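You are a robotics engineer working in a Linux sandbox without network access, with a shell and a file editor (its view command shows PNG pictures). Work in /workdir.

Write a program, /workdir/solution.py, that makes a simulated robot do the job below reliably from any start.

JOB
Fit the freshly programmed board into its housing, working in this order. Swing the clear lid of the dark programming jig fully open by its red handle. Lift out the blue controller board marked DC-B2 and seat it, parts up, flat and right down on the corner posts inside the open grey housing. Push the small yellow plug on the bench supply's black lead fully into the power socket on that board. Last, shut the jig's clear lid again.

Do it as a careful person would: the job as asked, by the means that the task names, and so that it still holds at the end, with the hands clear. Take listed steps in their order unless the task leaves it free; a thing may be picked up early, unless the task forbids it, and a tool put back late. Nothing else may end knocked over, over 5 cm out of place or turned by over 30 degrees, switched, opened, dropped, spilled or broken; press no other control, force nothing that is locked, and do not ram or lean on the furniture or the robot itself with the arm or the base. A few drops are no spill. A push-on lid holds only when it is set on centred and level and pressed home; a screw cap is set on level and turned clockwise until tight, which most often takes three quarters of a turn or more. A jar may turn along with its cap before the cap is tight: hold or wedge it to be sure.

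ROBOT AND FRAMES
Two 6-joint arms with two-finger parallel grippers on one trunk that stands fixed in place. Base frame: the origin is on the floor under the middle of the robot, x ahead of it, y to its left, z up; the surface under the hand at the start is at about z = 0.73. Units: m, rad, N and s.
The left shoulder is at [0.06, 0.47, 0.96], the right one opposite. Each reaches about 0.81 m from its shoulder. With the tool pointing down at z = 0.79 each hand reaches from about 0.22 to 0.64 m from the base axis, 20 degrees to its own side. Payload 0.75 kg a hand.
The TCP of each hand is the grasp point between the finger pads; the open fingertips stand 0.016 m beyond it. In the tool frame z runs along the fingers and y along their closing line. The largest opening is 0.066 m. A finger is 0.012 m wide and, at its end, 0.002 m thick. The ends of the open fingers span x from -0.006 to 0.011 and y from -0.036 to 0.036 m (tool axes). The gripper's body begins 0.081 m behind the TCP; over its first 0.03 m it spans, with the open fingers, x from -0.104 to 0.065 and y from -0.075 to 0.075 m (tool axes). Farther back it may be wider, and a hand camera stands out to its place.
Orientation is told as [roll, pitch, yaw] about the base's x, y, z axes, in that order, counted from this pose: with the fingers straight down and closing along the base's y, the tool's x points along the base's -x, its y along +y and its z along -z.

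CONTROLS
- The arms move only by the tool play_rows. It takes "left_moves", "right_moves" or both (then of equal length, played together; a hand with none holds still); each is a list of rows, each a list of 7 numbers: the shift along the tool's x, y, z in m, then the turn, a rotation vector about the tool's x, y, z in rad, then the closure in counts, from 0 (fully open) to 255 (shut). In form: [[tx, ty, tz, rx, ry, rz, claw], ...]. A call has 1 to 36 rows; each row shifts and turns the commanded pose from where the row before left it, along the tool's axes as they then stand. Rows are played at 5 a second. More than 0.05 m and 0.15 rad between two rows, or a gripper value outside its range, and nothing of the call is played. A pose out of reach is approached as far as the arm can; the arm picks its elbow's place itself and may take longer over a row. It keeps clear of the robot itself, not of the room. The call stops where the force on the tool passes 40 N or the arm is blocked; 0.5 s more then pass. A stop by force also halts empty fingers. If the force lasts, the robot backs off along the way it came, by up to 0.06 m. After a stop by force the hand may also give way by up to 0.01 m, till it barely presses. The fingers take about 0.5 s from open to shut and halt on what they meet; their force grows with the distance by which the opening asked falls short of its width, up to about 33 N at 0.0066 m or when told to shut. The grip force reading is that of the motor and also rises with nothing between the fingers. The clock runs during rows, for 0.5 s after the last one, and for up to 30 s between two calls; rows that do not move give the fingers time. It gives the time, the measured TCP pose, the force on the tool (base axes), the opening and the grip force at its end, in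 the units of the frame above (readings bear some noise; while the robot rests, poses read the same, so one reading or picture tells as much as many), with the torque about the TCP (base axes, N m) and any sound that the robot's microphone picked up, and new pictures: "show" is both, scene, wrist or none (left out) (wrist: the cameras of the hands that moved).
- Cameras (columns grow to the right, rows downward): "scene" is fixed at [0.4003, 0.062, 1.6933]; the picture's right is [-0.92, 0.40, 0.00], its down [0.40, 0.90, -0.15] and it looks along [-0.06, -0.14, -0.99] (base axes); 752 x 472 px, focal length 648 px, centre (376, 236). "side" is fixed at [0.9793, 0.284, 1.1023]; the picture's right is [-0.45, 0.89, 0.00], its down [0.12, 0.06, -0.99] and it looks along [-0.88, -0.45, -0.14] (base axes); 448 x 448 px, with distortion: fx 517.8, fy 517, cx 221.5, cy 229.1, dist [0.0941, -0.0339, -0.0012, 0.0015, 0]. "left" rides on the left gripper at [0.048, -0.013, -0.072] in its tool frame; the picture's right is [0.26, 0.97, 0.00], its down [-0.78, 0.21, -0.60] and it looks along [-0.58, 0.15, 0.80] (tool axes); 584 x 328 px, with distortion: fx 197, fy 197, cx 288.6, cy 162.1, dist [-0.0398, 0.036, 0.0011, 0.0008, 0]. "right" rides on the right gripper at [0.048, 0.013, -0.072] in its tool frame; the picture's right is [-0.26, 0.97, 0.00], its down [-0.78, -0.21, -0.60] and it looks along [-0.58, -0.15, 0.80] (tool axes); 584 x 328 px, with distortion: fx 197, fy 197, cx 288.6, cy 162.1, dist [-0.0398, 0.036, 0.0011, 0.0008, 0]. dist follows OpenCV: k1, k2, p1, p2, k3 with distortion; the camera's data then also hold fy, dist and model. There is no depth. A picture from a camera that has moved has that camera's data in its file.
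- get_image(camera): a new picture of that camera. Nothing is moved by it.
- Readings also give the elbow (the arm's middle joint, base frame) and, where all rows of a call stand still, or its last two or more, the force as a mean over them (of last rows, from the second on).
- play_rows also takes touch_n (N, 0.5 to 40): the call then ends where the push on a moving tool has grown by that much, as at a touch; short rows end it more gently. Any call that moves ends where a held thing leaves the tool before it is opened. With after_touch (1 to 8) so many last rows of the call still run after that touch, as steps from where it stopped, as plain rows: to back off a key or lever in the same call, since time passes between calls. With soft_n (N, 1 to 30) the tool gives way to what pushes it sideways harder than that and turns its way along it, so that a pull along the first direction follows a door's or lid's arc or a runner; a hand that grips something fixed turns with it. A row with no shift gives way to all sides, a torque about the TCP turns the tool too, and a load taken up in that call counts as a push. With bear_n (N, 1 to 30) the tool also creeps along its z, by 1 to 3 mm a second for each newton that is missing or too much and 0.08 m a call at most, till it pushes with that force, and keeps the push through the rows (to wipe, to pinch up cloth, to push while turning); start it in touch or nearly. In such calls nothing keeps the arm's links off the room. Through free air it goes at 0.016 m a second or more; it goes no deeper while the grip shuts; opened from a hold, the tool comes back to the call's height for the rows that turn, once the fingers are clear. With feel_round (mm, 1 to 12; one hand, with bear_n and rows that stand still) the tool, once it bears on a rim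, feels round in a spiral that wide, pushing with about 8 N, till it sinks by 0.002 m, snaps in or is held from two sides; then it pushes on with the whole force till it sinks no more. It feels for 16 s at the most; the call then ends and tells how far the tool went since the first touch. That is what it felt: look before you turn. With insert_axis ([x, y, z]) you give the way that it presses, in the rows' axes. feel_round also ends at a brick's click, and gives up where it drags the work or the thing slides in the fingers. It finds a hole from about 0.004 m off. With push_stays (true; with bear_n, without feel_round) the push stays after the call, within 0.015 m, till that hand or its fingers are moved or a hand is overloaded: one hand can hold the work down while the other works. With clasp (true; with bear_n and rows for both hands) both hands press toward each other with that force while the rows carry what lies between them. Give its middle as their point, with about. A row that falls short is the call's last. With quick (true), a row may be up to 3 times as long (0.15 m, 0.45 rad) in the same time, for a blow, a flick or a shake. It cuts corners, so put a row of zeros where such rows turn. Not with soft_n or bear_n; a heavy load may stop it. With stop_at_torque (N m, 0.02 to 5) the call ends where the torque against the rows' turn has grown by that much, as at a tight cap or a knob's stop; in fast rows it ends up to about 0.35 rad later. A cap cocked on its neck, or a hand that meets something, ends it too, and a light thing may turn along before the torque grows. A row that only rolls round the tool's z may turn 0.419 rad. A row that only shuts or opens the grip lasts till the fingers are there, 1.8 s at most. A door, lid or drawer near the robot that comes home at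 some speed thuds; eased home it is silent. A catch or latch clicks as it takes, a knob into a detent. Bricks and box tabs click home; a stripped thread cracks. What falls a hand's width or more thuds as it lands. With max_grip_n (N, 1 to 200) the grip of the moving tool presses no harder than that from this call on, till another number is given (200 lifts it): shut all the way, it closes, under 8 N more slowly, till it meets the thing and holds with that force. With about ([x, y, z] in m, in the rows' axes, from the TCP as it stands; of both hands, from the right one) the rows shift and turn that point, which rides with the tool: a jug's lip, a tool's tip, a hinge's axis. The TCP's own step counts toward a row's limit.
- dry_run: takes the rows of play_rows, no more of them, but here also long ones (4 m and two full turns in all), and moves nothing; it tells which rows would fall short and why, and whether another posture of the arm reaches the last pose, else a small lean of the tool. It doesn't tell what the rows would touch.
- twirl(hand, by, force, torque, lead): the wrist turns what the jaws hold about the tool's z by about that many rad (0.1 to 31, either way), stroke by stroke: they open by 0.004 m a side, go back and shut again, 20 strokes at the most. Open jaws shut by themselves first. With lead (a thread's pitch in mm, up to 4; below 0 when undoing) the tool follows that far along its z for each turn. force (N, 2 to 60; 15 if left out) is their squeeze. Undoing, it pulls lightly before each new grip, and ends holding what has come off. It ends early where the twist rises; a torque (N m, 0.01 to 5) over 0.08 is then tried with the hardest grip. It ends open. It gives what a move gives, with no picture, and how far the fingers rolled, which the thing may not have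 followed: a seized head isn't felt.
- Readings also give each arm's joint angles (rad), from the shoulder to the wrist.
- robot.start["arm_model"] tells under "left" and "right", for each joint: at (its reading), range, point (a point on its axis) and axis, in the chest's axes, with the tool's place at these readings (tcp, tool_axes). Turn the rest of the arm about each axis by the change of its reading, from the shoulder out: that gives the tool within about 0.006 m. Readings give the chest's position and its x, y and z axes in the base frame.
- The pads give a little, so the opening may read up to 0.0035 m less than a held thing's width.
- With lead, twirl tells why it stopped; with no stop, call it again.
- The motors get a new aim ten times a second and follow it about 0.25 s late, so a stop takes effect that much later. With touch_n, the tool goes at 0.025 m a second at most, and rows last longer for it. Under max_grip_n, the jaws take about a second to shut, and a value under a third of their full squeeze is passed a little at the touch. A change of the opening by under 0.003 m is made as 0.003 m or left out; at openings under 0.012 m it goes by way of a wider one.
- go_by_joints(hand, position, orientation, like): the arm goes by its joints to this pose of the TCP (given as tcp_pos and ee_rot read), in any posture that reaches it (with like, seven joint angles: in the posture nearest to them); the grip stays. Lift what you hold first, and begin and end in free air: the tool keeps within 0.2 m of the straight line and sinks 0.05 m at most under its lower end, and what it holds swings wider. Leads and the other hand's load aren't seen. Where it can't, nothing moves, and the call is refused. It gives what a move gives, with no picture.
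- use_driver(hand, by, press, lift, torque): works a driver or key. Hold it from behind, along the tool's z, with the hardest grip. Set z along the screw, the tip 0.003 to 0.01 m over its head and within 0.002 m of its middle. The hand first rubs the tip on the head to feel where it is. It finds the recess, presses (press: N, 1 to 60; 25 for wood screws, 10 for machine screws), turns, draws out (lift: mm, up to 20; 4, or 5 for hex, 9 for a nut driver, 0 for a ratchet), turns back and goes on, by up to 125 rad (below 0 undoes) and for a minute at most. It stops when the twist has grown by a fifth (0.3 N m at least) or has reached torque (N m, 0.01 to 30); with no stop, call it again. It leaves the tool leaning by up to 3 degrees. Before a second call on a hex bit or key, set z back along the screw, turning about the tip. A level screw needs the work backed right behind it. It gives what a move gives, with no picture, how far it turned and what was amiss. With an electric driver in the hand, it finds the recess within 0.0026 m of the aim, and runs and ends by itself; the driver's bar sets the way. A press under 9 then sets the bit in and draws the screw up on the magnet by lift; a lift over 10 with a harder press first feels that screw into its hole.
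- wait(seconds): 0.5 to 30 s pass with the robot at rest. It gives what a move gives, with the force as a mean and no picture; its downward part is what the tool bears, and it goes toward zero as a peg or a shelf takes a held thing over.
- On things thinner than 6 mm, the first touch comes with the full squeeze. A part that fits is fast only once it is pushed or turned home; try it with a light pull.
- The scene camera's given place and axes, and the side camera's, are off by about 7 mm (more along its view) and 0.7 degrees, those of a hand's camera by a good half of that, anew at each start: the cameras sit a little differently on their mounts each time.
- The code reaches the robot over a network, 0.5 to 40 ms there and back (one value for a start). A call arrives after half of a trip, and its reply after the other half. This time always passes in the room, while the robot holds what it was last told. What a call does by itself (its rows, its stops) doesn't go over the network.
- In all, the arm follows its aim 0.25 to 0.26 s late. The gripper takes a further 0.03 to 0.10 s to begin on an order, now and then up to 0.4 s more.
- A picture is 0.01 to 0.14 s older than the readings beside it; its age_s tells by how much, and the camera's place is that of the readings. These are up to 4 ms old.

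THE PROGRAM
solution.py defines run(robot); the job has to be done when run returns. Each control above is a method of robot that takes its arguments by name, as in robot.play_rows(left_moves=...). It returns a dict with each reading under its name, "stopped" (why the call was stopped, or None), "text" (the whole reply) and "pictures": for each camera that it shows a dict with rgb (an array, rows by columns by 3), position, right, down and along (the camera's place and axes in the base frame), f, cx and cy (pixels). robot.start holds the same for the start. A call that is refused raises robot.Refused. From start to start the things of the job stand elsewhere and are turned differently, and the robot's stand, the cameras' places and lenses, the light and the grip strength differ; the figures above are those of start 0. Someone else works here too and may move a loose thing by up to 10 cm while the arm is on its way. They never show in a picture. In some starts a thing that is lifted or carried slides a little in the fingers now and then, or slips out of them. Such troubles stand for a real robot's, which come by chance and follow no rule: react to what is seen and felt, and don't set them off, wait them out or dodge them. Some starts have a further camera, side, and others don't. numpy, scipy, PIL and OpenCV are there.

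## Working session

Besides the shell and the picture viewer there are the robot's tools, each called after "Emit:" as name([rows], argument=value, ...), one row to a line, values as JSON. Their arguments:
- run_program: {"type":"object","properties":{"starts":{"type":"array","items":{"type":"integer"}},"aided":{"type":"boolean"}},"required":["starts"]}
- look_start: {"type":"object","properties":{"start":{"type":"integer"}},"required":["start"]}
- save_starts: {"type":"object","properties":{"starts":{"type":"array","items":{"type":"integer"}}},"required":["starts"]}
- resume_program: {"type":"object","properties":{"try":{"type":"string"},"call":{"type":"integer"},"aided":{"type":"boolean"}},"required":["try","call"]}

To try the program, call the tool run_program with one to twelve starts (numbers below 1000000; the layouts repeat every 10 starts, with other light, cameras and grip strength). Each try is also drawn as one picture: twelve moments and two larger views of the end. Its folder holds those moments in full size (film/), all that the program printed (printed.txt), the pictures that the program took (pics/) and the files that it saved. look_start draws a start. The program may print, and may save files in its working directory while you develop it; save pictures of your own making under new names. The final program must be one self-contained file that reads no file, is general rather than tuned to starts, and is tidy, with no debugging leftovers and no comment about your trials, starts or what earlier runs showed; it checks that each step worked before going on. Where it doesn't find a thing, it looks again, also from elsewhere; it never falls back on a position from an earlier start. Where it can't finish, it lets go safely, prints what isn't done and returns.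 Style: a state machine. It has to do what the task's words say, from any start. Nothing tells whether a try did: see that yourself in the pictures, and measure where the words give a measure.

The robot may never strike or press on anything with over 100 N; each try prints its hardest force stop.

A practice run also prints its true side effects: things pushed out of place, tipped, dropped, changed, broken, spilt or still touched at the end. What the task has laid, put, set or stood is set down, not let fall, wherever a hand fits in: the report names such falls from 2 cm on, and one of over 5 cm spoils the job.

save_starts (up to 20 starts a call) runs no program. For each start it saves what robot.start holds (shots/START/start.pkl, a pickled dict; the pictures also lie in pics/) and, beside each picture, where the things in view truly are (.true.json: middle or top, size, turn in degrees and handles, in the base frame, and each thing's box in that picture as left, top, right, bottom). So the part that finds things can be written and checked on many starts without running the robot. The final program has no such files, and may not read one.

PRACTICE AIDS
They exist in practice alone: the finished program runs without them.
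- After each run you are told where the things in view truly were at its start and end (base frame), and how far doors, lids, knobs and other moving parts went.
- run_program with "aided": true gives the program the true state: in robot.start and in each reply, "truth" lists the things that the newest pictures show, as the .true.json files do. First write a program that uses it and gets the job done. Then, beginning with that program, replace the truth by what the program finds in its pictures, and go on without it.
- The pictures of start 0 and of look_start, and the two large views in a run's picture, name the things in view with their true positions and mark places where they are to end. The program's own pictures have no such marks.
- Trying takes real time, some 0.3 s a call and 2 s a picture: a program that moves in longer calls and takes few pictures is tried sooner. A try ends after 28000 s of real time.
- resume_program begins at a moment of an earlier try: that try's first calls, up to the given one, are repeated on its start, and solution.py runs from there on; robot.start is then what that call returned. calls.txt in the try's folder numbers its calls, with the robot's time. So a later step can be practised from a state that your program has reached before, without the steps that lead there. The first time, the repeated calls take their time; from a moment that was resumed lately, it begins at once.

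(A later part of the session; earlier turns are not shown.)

View /workdir/view/a.png

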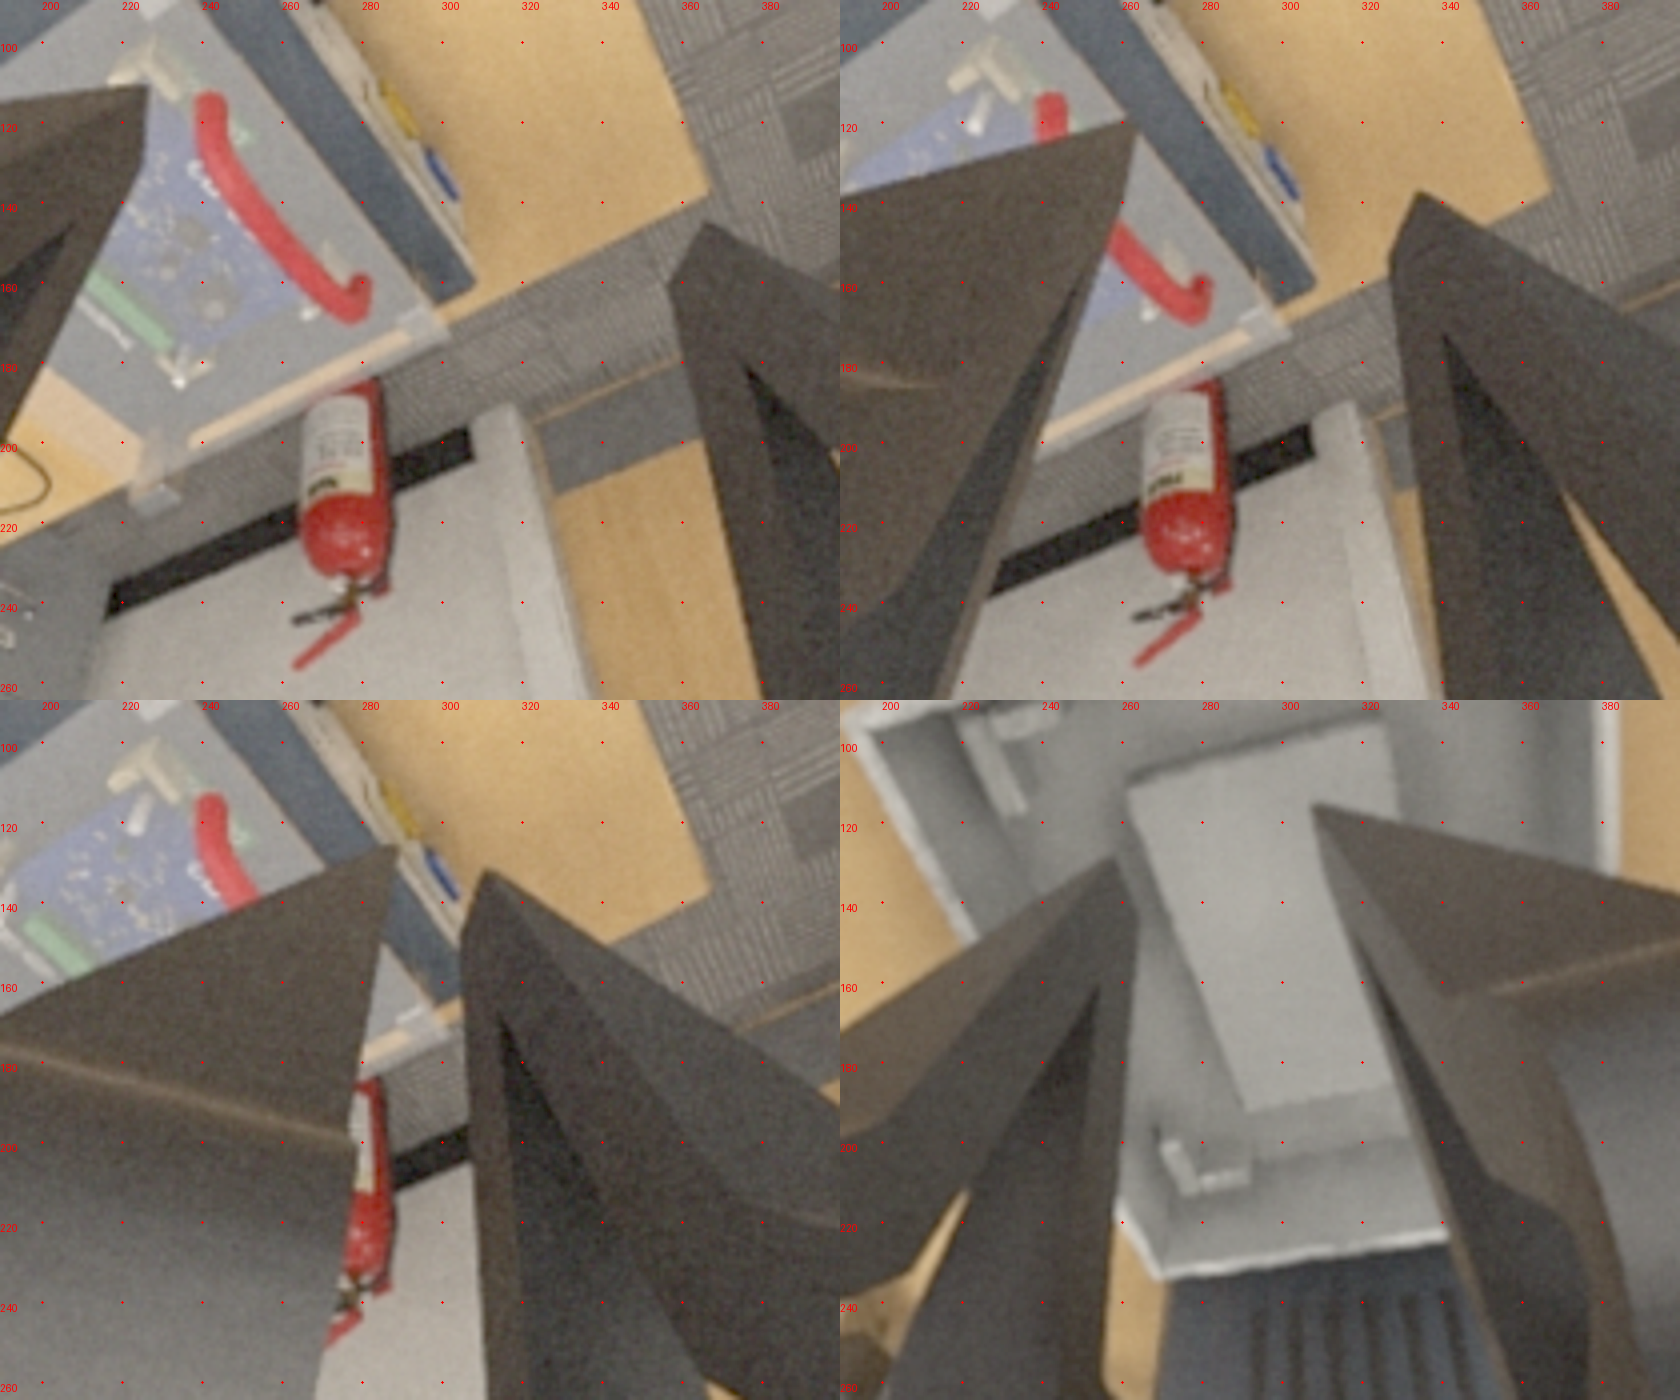

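```bash
cd /workdir; ls; echo ------; cat dev/lib.py; echo ------; cat dev/vis.py; ls runs shots view | head -100
```

```text
dev
pics
runs
shots
solution.py
start0
view
------
import numpy as np, pickle
from scipy.spatial.transform import Rotation as Rot
np.set_printoptions(precision=4,suppress=True,linewidth=200)
R0=np.diag([-1.,1,-1]); UP=np.array([0,0,1.])
J6=[0,1,3,4,5,6]
def unit(v): v=np.asarray(v,float); return v/np.linalg.norm(v)
def rot(v): return Rot.from_rotvec(v).as_matrix()
def rv(R): return Rot.from_matrix(R).as_rotvec()
def pose(R,p):
    T=np.eye(4); T[:3,:3]=R; T[:3,3]=p; return T
def inv(T): return pose(T[:3,:3].T,-T[:3,:3].T@T[:3,3])
def about(p,w): R=rot(w); return pose(R,p-R@p)
def read_pose(r,h): return pose(Rot.from_euler('xyz',r[h+'_ee_rot']).as_matrix()@R0,r[h+'_tcp_pos'])
def read_q(r,h): return np.array(r[h+'_joint angles'])[J6]
def tool(p,az,tilt,roll=0):
    """fingers lean by tilt toward azimuth az; roll about the lean direction"""
    R=rot(UP*az)@rot([roll,0,0])@rot([0,-tilt,0])@R0
    return pose(R,p)
class Chain:
    def __init__(s,start,h):
        m=start['arm_model'][h]; c=np.array(start['chest position'])
        c=np.array([0,0,0.96])
        s.q0=np.array(m['at'])[J6]; s.lim=np.array(m['range'])[J6]
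        s.pt=np.array(m['point'])[J6]+c; s.ax=np.array([unit(m['axis'][j]) for j in J6])
        s.T0=pose(Rot.from_matrix(np.array(m['tool_axes']).T).as_matrix(),np.array(m['tcp'])+c)
    def fk(s,q,jac=False):
        T=np.eye(4); P=[];A=[]
        for j in range(6):
            P.append(T[:3,:3]@s.pt[j]+T[:3,3]); A.append(T[:3,:3]@s.ax[j])
            T=T@about(s.pt[j],s.ax[j]*(q[j]-s.q0[j]))
        T=T@s.T0
        if not jac: return T
        P=np.array(P);A=np.array(A)
        return T,np.vstack([np.cross(A,T[:3,3]-P).T,A.T]),P
    def ik(s,T,q):
        q=np.array(q,float)
        for i in range(100):
            F,J,_=s.fk(q,True)
            e=np.r_[T[:3,3]-F[:3,3],0.2*rv(T[:3,:3]@F[:3,:3].T)]
            if np.linalg.norm(e)<1e-6: break
            J[3:]*=0.2
            d=np.linalg.solve(J.T@J+1e-5*np.eye(6),J.T@e)
            q=np.clip(q+d*min(1,0.3/max(abs(d).max(),1e-9)),s.lim[:,0],s.lim[:,1])
        return q,np.linalg.norm(e)
def rows_between(A,B,claw,step=0.03,turn=0.1):
    D=inv(A)@B; w=rv(D[:3,:3]); n=max(1,int(np.ceil(max(np.linalg.norm(D[:3,3])/step,np.linalg.norm(w)/turn))))
    return [pose(A[:3,:3]@rot(w*k/n),A[:3,3]+(B[:3,3]-A[:3,3])*k/n) for k in range(1,n+1)]
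class Arm:
    def __init__(s,robot,h,log):
        s.robot=robot; s.h=h; s.r=robot.start; s.ch=Chain(robot.start,h); s.cmd=read_pose(s.r,h); s.claw=0; s.log=log
    @property
    def T(s): return read_pose(s.r,s.h)
    @property
    def q(s): return read_q(s.r,s.h)
    def play(s,poses,tag='',**kw):
        for i in range(0,len(poses),36):
            rows=[];C=s.cmd
            for P in poses[i:i+36]:
                D=inv(C)@P; rows.append([*map(float,D[:3,3]),*map(float,rv(D[:3,:3])),s.claw]); C=P
            s.r=s.robot.play_rows(**{s.h+'_moves':rows},**kw)
            s.cmd=C
            s.log.append(dict(h=s.h,tag=tag,cmd=C,claw=s.claw,r=s.r))
            if s.r['stopped']:
                print('STOPPED',tag,s.r['stopped']); s.cmd=s.T; break
        return s.r
    def go(s,B,step=0.03,turn=0.1,hold=0,**kw):
        return s.play(rows_between(s.cmd,B,s.claw,step,turn)+[B]*hold,**kw)
    def pic(s,cam=None,tag=''):
        r=s.robot.get_image(camera=cam or s.h); s.log.append(dict(h=s.h,tag=tag,cmd=s.cmd,claw=s.claw,r=dict(s.r,**{'pictures':r['pictures'],'truth':r.get('truth')})))
        return r['pictures'][cam or s.h]
def thing(r,name,key='centre'):
    for t in r.get('truth') or []:
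        if t['name']==name and key in t: return t

BAND=np.array([3,21,5,3.5,4,3.5])*1e-3
TICK=2*np.pi/4000
class Arm2(Arm):
    """friction-compensated"""
    def __init__(s,*a):
        super().__init__(*a); s.bias=np.array([0,-5,-2,0,0,0])*1e-3
    @property
    def q(s): return np.round(read_q(s.r,s.h)/TICK)*TICK
    def follow(s,poses,hold=1,learn=True,**kw):
        q=s.q; at=q.copy(); qc,_=s.ch.ik(s.cmd,q); sign=np.zeros(6); out=[]
        for k,P in enumerate(poses):
            q,e=s.ch.ik(P,q)
            if e>2e-3: print('unreachable',P[:3,3],e)
            mv=abs(q-at)>0.0008
            sign[mv]=np.sign(q-at)[mv]
            if k==0:
                pre=np.where(mv,at+s.bias+0.8*sign*BAND,qc); out.append(s.ch.fk(pre))
            at[mv]=q[mv]; qc=np.where(mv,q+s.bias+sign*BAND,qc)
            out.append(s.ch.fk(qc))
        out+=[out[-1]]*hold
        full=[];C=s.cmd
        for P in out: full+=rows_between(C,P,0,0.048,0.145); C=P
        q1=s.q
        r=s.play(full,**kw)
        if learn and not r['stopped']:
            moved=(abs(s.q-q1)>0.001)&(sign!=0)
            err=np.clip(qc-s.q-sign*BAND-s.bias,-0.02,0.02)
            s.bias+=np.where(moved,0.5,0.3*(sign!=0))*err
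        return r
    def move(s,B,step=0.03,turn=0.1,**kw):
        return s.follow(rows_between(s.ch.fk(s.q),B,0,step,turn),**kw)
    def err(s,B):
        T=s.T; return (B[:3,3]-T[:3,3])*1e3, rv(B[:3,:3]@T[:3,:3].T)*1e3
    def grip(s,width,n=3,**kw):
        s.claw=int(round(255*(1-width/0.066))); return s.play([s.cmd]*n,**kw)
K=np.array([50,130,230,10.4,37,10.4])
def force_cmd(A,q,F,M=(0,0,0)):
    T,J,_=A.ch.fk(q,True)
    return A.ch.fk(q+A.bias+J.T@np.r_[F,M]/K)
def extra(r): return [k for k in r if not k.startswith(('left','right','chest','stopped','text','clock','truth','pictures','stops so'))]
D=np.pi/180
def open_lid_truth(robot,L,R):
    lid=thing(robot.start,'programming jig lid'); hd=np.array(lid['handles'][0]); piv=np.array(lid['pivot']); v=unit(lid['axis']); u=np.cross(UP,v)
    L.move(tool([0.30,0.35,1.08],-20*D,0))
    G=tool(hd-0.005*v,45*D,45*D,0)
    for back in (0.09,0.025,0.0):
        T=pose(G[:3,:3],G[:3,3]+back*unit(UP-0.6*v))
        R.move(T,step=0.02,tag='app'); R.move(T,tag='app')
    R.grip(0)
    q=R.q; G=R.T; p0=G[:3,3]
    for f in np.arange(4,30,1.5):
        R.go(force_cmd(R,q,UP*f),hold=2,tag='pull')
        if R.T[2,3]-p0[2]>0.008: break
    def at(a):
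        p=(about(piv,v*a*D)@G)[:3,3]
        return tool(p,45*D,45*D+a*D*0.08,a*D*0.5)
    prev=6
    for a in (20,50,80,96):
        R.follow([at(x) for x in np.linspace(prev,a,int((a-prev)/3)+2)[1:]],learn=False,tag='lid'); prev=a
        l=thing(R.r,'programming jig lid'); print(a,l['now'],l['pivot'],R.err(at(a))[0],R.r['right_wrist_force'],R.r['right_width'],[R.r[k] for k in extra(R.r)])
    R.grip(0.025)
    T=R.T; R.move(pose(T[:3,:3],T[:3,3]-0.08*T[:3,2]),step=0.015)
    R.move(tool([0.33,-0.36,1.05],30*D,0),show='scene')
------
from lib import *
import cv2
class View:
    def __init__(s,pic):
        s.rgb=np.asarray(pic['rgb'],np.float32); s.h,s.w=s.rgb.shape[:2]
        R=np.array([pic['right'],pic['down'],pic['along']],float).T
        s.T=pose(Rot.from_matrix(R).as_matrix(),pic['position'])
        s.f=np.array([pic['f'],pic.get('fy',pic['f'])]); s.c=np.array([pic['cx'],pic['cy']]); s.dist=np.array(pic.get('dist',np.zeros(5)),float)
        s.K=np.array([[s.f[0],0,s.c[0]],[0,s.f[1],s.c[1]],[0,0,1]])
    def px(s,P):
        P=np.asarray(P,float); z=np.maximum(P[...,2],1e-3); x=P[...,0]/z; y=P[...,1]/z; r=x*x+y*y; k1,k2,p1,p2,k3=s.dist
        g=1+r*(k1+r*(k2+r*k3))
        return np.stack([x*g+2*p1*x*y+p2*(r+2*x*x),y*g+p1*(r+2*y*y)+2*p2*x*y],-1)*s.f+s.c
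    def ray(s,px):
        px=np.asarray(px,float); n=cv2.undistortPointsIter(px.reshape(-1,1,2),s.K,s.dist,None,None,(3,50,1e-9)).reshape(px.shape)
        return np.concatenate([n,np.ones(px.shape[:-1]+(1,))],-1)
def tf(T,P): return np.asarray(P,float)@T[:3,:3].T+T[:3,3]
def sample(img,px):
    sh=px.shape[:-1]; p=px.reshape(-1,2).astype(np.float32); n=len(p); m=-(-n//1024)*1024
    p=np.vstack([p,np.zeros((m-n,2),np.float32)]).reshape(-1,1024,2)
    o=cv2.remap(img,p[...,0].copy(),p[...,1].copy(),cv2.INTER_LINEAR,borderMode=cv2.BORDER_REPLICATE)
    return o.reshape((m,)+img.shape[2:])[:n].reshape(sh+img.shape[2:])
def rectify(V,M,z=0,ext=(0.06,0.045),res=1e-4,c=(0,0)):
    xs=np.arange(-ext[0],ext[0],res)+c[0]; ys=np.arange(ext[1],-ext[1],-res)+c[1]; X,Y=np.meshgrid(xs,ys)
    return sample(V.rgb,V.px(tf(M,np.stack([X,Y,0*X+z],-1))))
def grid(img,ext,res,c=(0,0),step=0.01):
    img=np.clip(img,0,255).astype(np.uint8).copy()
    for k in range(-30,31):
        x=int(round((k*step-c[0]+ext[0])/res)); y=int(round((ext[1]+c[1]-k*step)/res))
        for kk in range(-30,31):
            yy=int(round((ext[1]+c[1]-kk*step)/res)); cv2.drawMarker(img,(x,yy),(255,0,0) if k and kk else (255,255,0),cv2.MARKER_CROSS,7)
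    return img
def save(f,img): cv2.imwrite(f,np.clip(img,0,255).astype(np.uint8)[...,::-1])
def yaw_pose(p,deg): return pose(rot(UP*deg*D),p)
def pnp(V,P,px,M0):
    from scipy.optimize import least_squares
    def M(x): return pose(rot(x[:3])@M0[:3,:3],M0[:3,3]+x[3:])
    r=least_squares(lambda x:(V.px(tf(M(x),P))-px).ravel(),np.zeros(6),x_scale=[1,1,1,.1,.1,.1]); return M(r.x),r.fun
runs:
002_start0
003_start0
004_start0
005_start0
005_start1
006_start3

shots:
0
1
10
11
12
13
14
15
16
17
18
19
2
3
4
5
6
7
8
9

view:
a.png
b.png
sc0.png
sc1.png
sc2.png
```

View /workdir/start0/pics/000_scene.png

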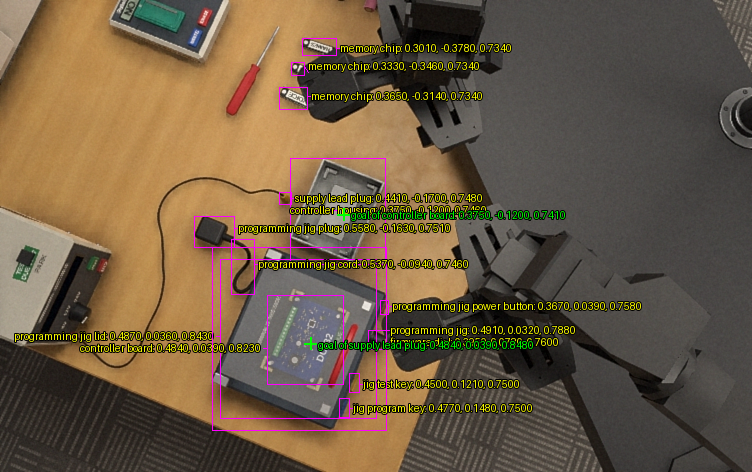

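```bash
cd /workdir; cat solution.py; cat dev/mont.py; cat dev/summ.py; cat dev/g2.py; python3 -c "
import pickle
L=pickle.load(open('runs/006_start3/log.pkl','rb'))
for i,e in enumerate(L['log']):
    if e['r'].get('pictures'): print(i,e['h'],e['tag'],list(e['r']['pictures']),e['r'][e['h']+'_tcp_pos'],e['r'][e['h']+'_ee_rot'])
"; ls runs/006_start3 runs/006_start3/pics; cat shots/0/pics/*scene*.true.json | head -c 5000
```

```text
import sys; sys.path.insert(0,'/workdir/dev')
from lib import *
def run(robot):
    log=[]
    try:
        L=Arm2(robot,'left',log); R=Arm2(robot,'right',log)
        open_lid_truth(robot,L,R)
        b=thing(R.r,'controller board'); print(b); c=np.array(b['centre']); a=(b['yaw']+180)*D; v=np.array([np.cos(a),np.sin(a),0]); u=np.cross(UP,v)
        def look(A,p,az,tilt,roll=0,tag='look'):
            T=tool(p,az*D,tilt*D,roll*D); A.move(T,tag='mv'); A.move(T,tag=tag,show='wrist'); print(tag,A.err(T),A.r['stopped'])
        for du,dv,dz,az,tilt in ((0.05,0,0.14,-45,0),(0.035,0,0.075,-45,0),(0.035,-0.02,0.045,-45,0),(0.035,0.02,0.045,-45,0),(0.0,-0.02,0.09,-45,25),(0,-0.022,0.06,-45,35),(0,-0.022,0.035,-45,35),(0.01,0.02,0.035,-45,35),(0.03,0.06,0.05,-75,20),(0.06,0.09,0.1,-80,10),(0.12,0.08,0.03,-60,20),(0.12,0.0,0.13,-45,10)):
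            look(L,c+du*u+dv*v+dz*UP,az,tilt,tag='board')
        L.move(tool([0.30,0.35,1.08],-20*D,0))
        h=np.array(thing(robot.start,'controller housing')['centre']); v=unit([1,1,0]); u=np.cross(UP,v)
        for du,dv,dz,az,tilt in ((0,0.02,0.2,45,0),(0,0.02,0.11,45,0),(0,0.0,0.06,45,0),(0,-0.03,0.05,45,0),(0,0.03,0.11,45,-20),(0,0.0,0.07,45,-20),(0,-0.02,0.08,90,0),(0,-0.01,0.08,10,0),(0,0.1,0.2,45,10)):
            look(R,h+du*u+dv*v+dz*UP,az,tilt,tag='housing')
        look(R,c+0.03*u-0.03*v+0.08*UP,45,20,-15,tag='board')
        look(R,h+0.2*UP,45,0,tag='housing')
        p=np.array(thing(robot.start,'supply lead plug')['centre'])
        for dv,dz,az,tilt in ((0,0.16,30,0),(0,0.09,30,0),(-0.02,0.06,30,15),(-0.035,0.03,30,20),(-0.04,0.005,30,20)):
            look(R,p+dv*np.array([0.866,0.5,0])+dz*UP,az,tilt,tag='plug')
        R.pic('side')
    finally:
        pickle.dump(dict(start=robot.start,log=log),open('log.pkl','wb'))
import sys
from PIL import Image, ImageDraw
out=sys.argv[1]; cols=int(sys.argv[2]); sc=float(sys.argv[3]); fs=sys.argv[4:]
ims=[Image.open(f).convert('RGB') for f in fs]
ims=[i.resize((int(i.width*sc),int(i.height*sc)),Image.LANCZOS) for i in ims]
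w=max(i.width for i in ims); h=max(i.height for i in ims)
W=Image.new('RGB',(w*cols,h*((len(ims)+cols-1)//cols)))
for k,i in enumerate(ims):
    ImageDraw.Draw(i).text((3,3),fs[k][-28:],fill=(255,255,0))
    W.paste(i,((k%cols)*w,(k//cols)*h))
W.save(out)
import json,glob,pickle
for s in range(20):
    d=pickle.load(open(f'shots/{s}/start.pkl','rb'))
    T={}
    for f in glob.glob(f'shots/{s}/pics/*.true.json'):
        for t in json.load(open(f))['things']:
            T[t['name']+('_top' if 'top' in t else '')+str(t.get('centre'))*(t['name']=='memory chip')]=t
    print('---',s,list(d['pictures']),d['left_tcp_pos'],d['right_tcp_pos'], d['pictures']['scene']['position'], d['pictures']['scene']['f'],d['chest position'])
    for k,t in T.items():
        if 'key' in k or 'memory' in k or 'dial' in k or 'button' in k: continue
        print('  ',k,{a:b for a,b in t.items() if a not in('name','box','corners','moves')})
import sys; sys.path.insert(0,'dev')
from vis import *
d=pickle.load(open('runs/006_start3/log.pkl','rb'))
E=[e for e in d['log'] if e['tag']=='board' and e['h']=='left']
B=yaw_pose([0.448,0.007,0.8195],43)
H=np.array([[-.046,.031,0],[.046,.031,0],[-.046,-.031,0],[.046,-.031,0]])
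ims=[]
for k,p in ((1,[(242,284),(574,369),(221,474),(495,535)]),(2,[(301,331),(677,430),(262,536),(566,602)])):
    V=View(E[k]['r']['pictures']['left']); p=(np.array(p)+[480,0])/3-0.33
    M,res=pnp(V,H,p,inv(V.T)@B); print(res)
    Tt=B@inv(M); print('cam err',(Tt[:3,3]-V.T[:3,3])*1e3,rv(Tt[:3,:3]@V.T[:3,:3].T)/D)
    ims.append(grid(255*(rectify(V,M,0,(0.06,0.045),1.5e-4)/255)**0.7,(0.06,0.045),1.5e-4))
    ims.append(grid(255*(rectify(V,M,0.011,(0.06,0.045),1.5e-4)/255)**0.7,(0.06,0.045),1.5e-4))
save('view/a.png',np.vstack([np.hstack(ims[:2]),np.hstack(ims[2:])]))
20 right  ['scene'] [0.3297, -0.3582, 1.0549] [0.011, -0.025, 0.525]
22 left board ['left'] [0.4131, 0.042, 0.9595] [0.0, 0.008, -0.784]
24 left board ['left'] [0.4226, 0.034, 0.8957] [-0.007, 0.012, -0.79]
26 left board ['left'] [0.4096, 0.0188, 0.8683] [0.0, 0.002, -0.784]
28 left board ['left'] [0.4387, 0.0459, 0.868] [0.0, -0.002, -0.785]
30 left board ['left'] [0.4328, -0.0075, 0.9152] [-0.01, -0.442, -0.777]
32 left board ['left'] [0.4318, -0.007, 0.8846] [0.004, -0.608, -0.787]
34 left board ['left'] [0.4324, -0.0069, 0.8588] [0.002, -0.611, -0.784]
36 left board ['left'] [0.4551, 0.0277, 0.8592] [-0.002, -0.612, -0.784]
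38 left board ['left'] [0.4709, 0.0709, 0.8731] [-0.004, -0.347, -1.306]
40 left board ['left'] [0.4744, 0.1121, 0.9232] [0.004, -0.176, -1.398]
42 left board ['left'] [0.4244, 0.1502, 0.8537] [-0.002, -0.351, -1.047]
44 left board ['left'] [0.3665, 0.0953, 0.9528] [0.007, -0.173, -0.787]
47 right housing ['right'] [0.3531, -0.14, 0.9476] [0.002, -0.007, 0.789]
49 right housing ['right'] [0.3527, -0.1402, 0.8574] [0.008, -0.005, 0.791]
51 right housing ['right'] [0.341, -0.155, 0.8094] [-0.003, -0.009, 0.787]
53 right housing ['right'] [0.3161, -0.1793, 0.7925] [-0.003, 0.012, 0.793]
55 right housing ['right'] [0.3606, -0.1352, 0.8554] [0.0, 0.352, 0.787]
57 right housing ['right'] [0.3381, -0.1524, 0.8178] [0.0, 0.332, 0.801]
59 right housing ['right'] [0.326, -0.1715, 0.8259] [0.002, -0.002, 1.564]
61 right housing ['right'] [0.3325, -0.1639, 0.8273] [0.007, 0.0, 0.173]
63 right housing ['right'] [0.4117, -0.0834, 0.9474] [0.002, -0.181, 0.782]
65 right board ['right'] [0.4062, 0.0074, 0.9047] [-0.285, -0.339, 0.882]
67 right housing ['right'] [0.3384, -0.1578, 0.9435] [0.0, 0.012, 0.787]
69 right plug ['right'] [0.4397, -0.2718, 0.9121] [0.0, -0.009, 0.52]
71 right plug ['right'] [0.4393, -0.2705, 0.8392] [0.003, 0.0, 0.517]
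73 right plug ['right'] [0.4216, -0.2814, 0.8055] [0.0, -0.26, 0.522]
75 right plug ['right'] [0.4111, -0.2874, 0.7821] [0.004, -0.36, 0.527]
77 right plug ['right'] [0.405, -0.2917, 0.7538] [0.005, -0.347, 0.506]
78 right  ['side'] [0.405, -0.2917, 0.7538] [0.005, -0.347, 0.506]
runs/006_start3:
calls.txt
film
film.png
log.pkl
pics
printed.txt
solution.py

runs/006_start3/pics:
000_left.json
000_left.png
000_right.json
000_right.png
000_scene.json
000_scene.png
000_side.json
000_side.png
027_scene.json
027_scene.png
029_left.json
029_left.png
032_left.json
032_left.png
034_left.json
034_left.png
036_left.json
036_left.png
039_left.json
039_left.png
041_left.json
041_left.png
044_left.json
044_left.png
046_left.json
046_left.png
049_left.json
049_left.png
051_left.json
051_left.png
054_left.json
054_left.png
056_left.json
056_left.png
060_right.json
060_right.png
063_right.json
063_right.png
065_right.json
065_right.png
067_right.json
067_right.png
070_right.json
070_right.png
072_right.json
072_right.png
075_right.json
075_right.png
078_right.json
078_right.png
080_right.json
080_right.png
083_right.json
083_right.png
085_right.json
085_right.png
088_right.json
088_right.png
090_right.json
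090_right.png
092_right.json
092_right.png
095_right.json
095_right.png
097_right.json
097_right.png
098_side.json
098_side.png
{"time_s": 0.0, "things": [{"name": "programming jig lid", "centre": [0.487, 0.036, 0.843], "handles": [[0.445, 0.079, 0.873]], "moves": "turns", "axis": [0.71, 0.71, 0.0], "pivot": [0.541, -0.018, 0.842], "now": -0.0, "shut_open": [0.0, 95.0], "box": [220, 259, 376, 418]}, {"name": "controller board", "centre": [0.484, 0.039, 0.823], "size": [0.1, 0.07, 0.013], "yaw": -135.0, "tilt": 0, "foot_top_z": [0.817, 0.83], "box": [267, 295, 343, 384]}, {"name": "controller housing", "top": [0.375, -0.12, 0.741], "size": [0.104, 0.074], "yaw": -135.0}, {"name": "supply lead plug", "centre": [0.441, -0.17, 0.748], "size": [0.014, 0.013, 0.036], "yaw": -67.0, "tilt": 0, "foot_top_z": [0.73, 0.766], "box": [279, 192, 291, 204]}, {"name": "programming jig power button", "centre": [0.367, 0.039, 0.758], "handles": [[0.365, 0.041, 0.758]], "moves": "slides", "axis": [0.71, -0.71, 0.0], "now": -0.0, "shut_open": [0.0, 0.002], "box": [380, 300, 388, 314]}, {"name": "firmware dial", "centre": [0.395, 0.078, 0.76], "handles": [[0.391, 0.082, 0.76]], "moves": "turns", "axis": [0.71, -0.71, 0.0], "pivot": [0.403, 0.071, 0.76], "now": 0.0, "shut_open": [0.0, 90.0], "box": [368, 330, 386, 349]}, {"name": "controller housing", "centre": [0.375, -0.12, 0.746], "size": [0.13, 0.1, 0.032], "yaw": -135.0, "tilt": 0, "foot_top_z": [0.73, 0.762], "box": [290, 158, 385, 264]}, {"name": "jig test key", "centre": [0.45, 0.121, 0.75], "handles": [[0.448, 0.123, 0.75]], "moves": "slides", "axis": [0.71, -0.71, 0.0], "now": -0.0, "shut_open": [0.0, 0.002], "box": [349, 373, 359, 392]}, {"name": "programming jig", "centre": [0.491, 0.032, 0.788], "size": [0.2, 0.18, 0.117], "yaw":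 -135.0, "tilt": 0, "foot_top_z": [0.73, 0.847], "box": [212, 247, 386, 430]}, {"name": "jig program key", "centre": [0.477, 0.148, 0.75], "handles": [[0.475, 0.15, 0.75]], "moves": "slides", "axis": [0.71, -0.71, 0.0], "now": -0.0, "shut_open": [0.0, 0.002], "box": [339, 398, 349, 417]}, {"name": "housing cover", "centre": [0.12, -0.262, 0.734], "size": [0.134, 0.104, 0.008], "yaw": -135.0, "tilt": 0, "foot_top_z": [0.73, 0.738]}, {"name": "memory chip", "centre": [0.365, -0.314, 0.734], "size": [0.016, 0.052, 0.009], "yaw": -138.0, "tilt": 0, "foot_top_z": [0.73, 0.739], "box": [279, 87, 307, 109]}, {"name": "memory chip", "centre": [0.333, -0.346, 0.734], "size": [0.016, 0.052, 0.009], "yaw": -135.0, "tilt": 0, "foot_top_z": [0.73, 0.739], "box": [291, 62, 304, 75]}, {"name": "memory chip", "centre": [0.301, -0.378, 0.734], "size": [0.016, 0.052, 0.009], "yaw": -132.0, "tilt": 0, "foot_top_z": [0.73, 0.739], "box": [302, 38, 336, 55]}, {"name": "programming jig cord", "centre": [0.537, -0.094, 0.746], "corners": [[0.537, -0.141, 0.762], [0.555, -0.065, 0.739], [0.52, -0.068, 0.744], [0.537, -0.141, 0.762]], "top_z": 0.763, "box": [231, 239, 254, 294]}, {"name": "programming jig plug", "centre": [0.558, -0.163, 0.751], "size": [0.036, 0.04, 0.043], "yaw": -135.0, "tilt": 1, "foot_top_z": [0.73, 0.773], "box": [194, 216, 234, 247]}]}
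```

```bash
cd /workdir; P=runs/006_start3/pics; python3 dev/mont.py view/a.png 3 1 $P/0{29,32,34,36,39,41,44,46,49,51,54,56}_left.png;  python3 dev/mont.py view/b.png 3 1 $P/0{60,63,65,67,70,72,75,78,80,83,85,88,90,92,95}_right.png; python3 dev/summ.py | grep -E "^---|housing |board" | cut -c1-200 | head -50
```

```text
--- 0 ['scene', 'right', 'left', 'side'] [0.2772, 0.0863, 1.0859] [0.2605, -0.1272, 1.0867] [0.4003 0.062  1.6933] 648.4 [-0.0001, -0.0, 0.9599]
   controller board {'centre': [0.484, 0.039, 0.823], 'size': [0.1, 0.07, 0.013], 'yaw': -135.0, 'tilt': 0, 'foot_top_z': [0.817, 0.83]}
   controller housing {'centre': [0.375, -0.12, 0.746], 'size': [0.13, 0.1, 0.032], 'yaw': -135.0, 'tilt': 0, 'foot_top_z': [0.73, 0.762]}
   housing cover {'centre': [0.12, -0.262, 0.734], 'size': [0.134, 0.104, 0.008], 'yaw': -135.0, 'tilt': 0, 'foot_top_z': [0.73, 0.738]}
--- 1 ['scene', 'right', 'left', 'side'] [0.2665, 0.115, 1.0863] [0.27, -0.1075, 1.119] [0.5227 0.0812 1.6978] 648.4 [-0.0001, -0.0001, 0.9601]
   controller board {'centre': [0.52, 0.074, 0.823], 'size': [0.1, 0.07, 0.013], 'yaw': -135.0, 'tilt': 0, 'foot_top_z': [0.817, 0.83]}
   controller housing {'centre': [0.41, -0.085, 0.746], 'size': [0.13, 0.1, 0.032], 'yaw': -135.0, 'tilt': 0, 'foot_top_z': [0.73, 0.762]}
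   housing cover {'centre': [0.156, -0.226, 0.734], 'size': [0.134, 0.104, 0.008], 'yaw': -135.0, 'tilt': 0, 'foot_top_z': [0.73, 0.738]}
--- 2 ['scene', 'right', 'left', 'side'] [0.2672, 0.1136, 1.0866] [0.2678, -0.1115, 1.1264] [0.5338 0.1225 1.6877] 648.4 [-0.0, -0.0001, 0.9603]
   controller board {'centre': [0.52, 0.074, 0.823], 'size': [0.1, 0.07, 0.013], 'yaw': -135.0, 'tilt': 0, 'foot_top_z': [0.817, 0.83]}
   controller housing {'centre': [0.41, -0.085, 0.746], 'size': [0.13, 0.1, 0.032], 'yaw': -135.0, 'tilt': 0, 'foot_top_z': [0.73, 0.762]}
   housing cover {'centre': [0.156, -0.226, 0.734], 'size': [0.134, 0.104, 0.008], 'yaw': -135.0, 'tilt': 0, 'foot_top_z': [0.73, 0.738]}
--- 3 ['scene', 'right', 'left', 'side'] [0.2774, 0.0867, 1.0862] [0.2902, -0.2035, 1.1475] [0.3035 0.0639 1.7191] 648.4 [0.0001, 0.0001, 0.9599]
   controller board {'centre': [0.449, 0.004, 0.823], 'size': [0.1, 0.07, 0.013], 'yaw': -135.0, 'tilt': 0, 'foot_top_z': [0.817, 0.83]}
   controller housing {'centre': [0.339, -0.156, 0.746], 'size': [0.13, 0.1, 0.032], 'yaw': -135.0, 'tilt': 0, 'foot_top_z': [0.73, 0.762]}
--- 4 ['scene', 'right', 'left', 'side'] [0.2795, 0.0792, 1.0856] [0.3084, -0.1744, 1.0866] [ 0.3996 -0.1078  1.7485] 624.5 [-0.0001, -0.0002, 0.9599]
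   controller board {'centre': [0.484, 0.039, 0.823], 'size': [0.1, 0.07, 0.013], 'yaw': -135.0, 'tilt': 0, 'foot_top_z': [0.817, 0.83]}
   controller housing {'centre': [0.375, -0.12, 0.746], 'size': [0.13, 0.1, 0.032], 'yaw': -135.0, 'tilt': 0, 'foot_top_z': [0.73, 0.762]}
   housing cover {'centre': [0.12, -0.262, 0.734], 'size': [0.134, 0.104, 0.008], 'yaw': -135.0, 'tilt': 0, 'foot_top_z': [0.73, 0.738]}
--- 5 ['scene', 'right', 'left', 'side'] [0.3165, 0.16, 1.0864] [0.2748, -0.0934, 1.0859] [ 0.6557 -0.0628  1.7029] 561.5 [-0.0003, -0.0, 0.9598]
   controller board {'centre': [0.52, 0.074, 0.823], 'size': [0.1, 0.07, 0.013], 'yaw': -135.0, 'tilt': 0, 'foot_top_z': [0.817, 0.83]}
   controller housing {'centre': [0.41, -0.085, 0.746], 'size': [0.13, 0.1, 0.032], 'yaw': -135.0, 'tilt': 0, 'foot_top_z': [0.73, 0.762]}
   housing cover {'centre': [0.156, -0.226, 0.734], 'size': [0.134, 0.104, 0.008], 'yaw': -135.0, 'tilt': 0, 'foot_top_z': [0.73, 0.738]}
--- 6 ['scene', 'right', 'left', 'side'] [0.3367, 0.7083, 1.0768] [0.2646, -0.1192, 1.0868] [0.5957 0.3028 1.9357] 623.3 [0.0, 0.0001, 0.96]
   controller board {'centre': [0.555, 0.039, 0.823], 'size': [0.1, 0.07, 0.013], 'yaw': -135.0, 'tilt': 0, 'foot_top_z': [0.817, 0.83]}
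   housing cover {'centre': [0.191, -0.262, 0.734], 'size': [0.134, 0.104, 0.008], 'yaw': -135.0, 'tilt': 0, 'foot_top_z': [0.73, 0.738]}
   controller housing {'centre': [0.445, -0.12, 0.746], 'size': [0.13, 0.1, 0.032], 'yaw': -135.0, 'tilt': 0, 'foot_top_z': [0.73, 0.762]}
--- 7 ['scene', 'right', 'left', 'side'] [0.314, 0.1646, 1.0862] [0.3123, -0.168, 1.1067] [ 0.6653 -0.0863  1.7392] 648.4 [0.0001, 0.0, 0.9601]
   controller board {'centre': [0.52, 0.074, 0.823], 'size': [0.1, 0.07, 0.013], 'yaw': -135.0, 'tilt': 0, 'foot_top_z': [0.817, 0.83]}
   controller housing {'centre': [0.41, -0.085, 0.746], 'size': [0.13, 0.1, 0.032], 'yaw': -135.0, 'tilt': 0, 'foot_top_z': [0.73, 0.762]}
   housing cover {'centre': [0.156, -0.226, 0.734], 'size': [0.134, 0.104, 0.008], 'yaw': -135.0, 'tilt': 0, 'foot_top_z': [0.73, 0.738]}
--- 8 ['scene', 'right', 'left', 'side'] [0.2786, 0.0813, 1.0852] [0.268, -0.1109, 1.0864] [ 0.3929 -0.2864  1.6846] 648.4 [0.0001, 0.0001, 0.96]
   controller board {'centre': [0.484, 0.039, 0.823], 'size': [0.1, 0.07, 0.013], 'yaw': -135.0, 'tilt': 0, 'foot_top_z': [0.817, 0.83]}
   controller housing {'centre': [0.375, -0.12, 0.746], 'size': [0.13, 0.1, 0.032], 'yaw': -135.0, 'tilt': 0, 'foot_top_z': [0.73, 0.762]}
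   housing cover {'centre': [0.12, -0.262, 0.734], 'size': [0.134, 0.104, 0.008], 'yaw': -135.0, 'tilt': 0, 'foot_top_z': [0.73, 0.738]}
--- 9 ['scene', 'right', 'left', 'side'] [0.2727, 0.0997, 1.0862] [0.278, -0.0825, 1.0851] [0.4672 0.1916 1.7072] 648.4 [0.0, -0.0002, 0.9601]
   controller board {'centre': [0.52, 0.074, 0.823], 'size': [0.1, 0.07, 0.013], 'yaw': -135.0, 'tilt': 0, 'foot_top_z': [0.817, 0.83]}
   controller housing {'centre': [0.41, -0.085, 0.746], 'size': [0.13, 0.1, 0.032], 'yaw': -135.0, 'tilt': 0, 'foot_top_z': [0.73, 0.762]}
   housing cover {'centre': [0.156, -0.226, 0.734], 'size': [0.134, 0.104, 0.008], 'yaw': -135.0, 'tilt': 0, 'foot_top_z': [0.73, 0.738]}
--- 10 ['scene', 'right', 'left', 'side'] [0.274, 0.0965, 1.0858] [0.2727, -0.0992, 1.0861] [ 0.6288 -0.2106  1.9949] 648.4 [-0.0001, -0.0001, 0.9599]
   controller board {'centre': [0.484, 0.039, 0.823], 'size': [0.1, 0.07, 0.013], 'yaw': -135.0, 'tilt': 0, 'foot_top_z': [0.817, 0.83]}
   controller housing {'centre': [0.375, -0.12, 0.746], 'size': [0.13, 0.1, 0.032], 'yaw': -135.0, 'tilt': 0, 'foot_top_z': [0.73, 0.762]}
   housing cover {'centre': [0.12, -0.262, 0.734], 'size': [0.134, 0.104, 0.008], 'yaw': -135.0, 'tilt': 0, 'foot_top_z': [0.73, 0.738]}
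--- 11 ['scene', 'right', 'left', 'side'] [0.2701, 0.1074, 1.0861] [0.2778, -0.0849, 1.0854] [ 0.3125 -0.2012  1.6888] 648.4 [-0.0, -0.0001, 0.9598]
   controller board {'centre': [0.52, 0.074, 0.823], 'size': [0.1, 0.07, 0.013], 'yaw': -135.0, 'tilt': 0, 'foot_top_z': [0.817, 0.83]}
   controller housing {'centre': [0.41, -0.085, 0.746], 'size': [0.13, 0.1, 0.032], 'yaw': -135.0, 'tilt': 0, 'foot_top_z': [0.73, 0.762]}
   housing cover {'centre': [0.156, -0.226, 0.734], 'size': [0.134, 0.104, 0.008], 'yaw': -135.0, 'tilt': 0, 'foot_top_z': [0.73, 0.738]}
--- 12 ['scene', 'right', 'left', 'side'] [0.3062, 0.1794, 1.1218] [0.2782, -0.0811, 1.0855] [ 0.5751 -0.2169  1.6648] 549.5 [0.0001, -0.0001, 0.96]
   controller board {'centre': [0.52, 0.074, 0.823], 'size': [0.1, 0.07, 0.013], 'yaw': -135.0, 'tilt': 0, 'foot_top_z': [0.817, 0.83]}
   controller housing {'centre': [0.41, -0.085, 0.746], 'size': [0.13, 0.1, 0.032], 'yaw': -135.0, 'tilt': 0, 'foot_top_z': [0.73, 0.762]}
```

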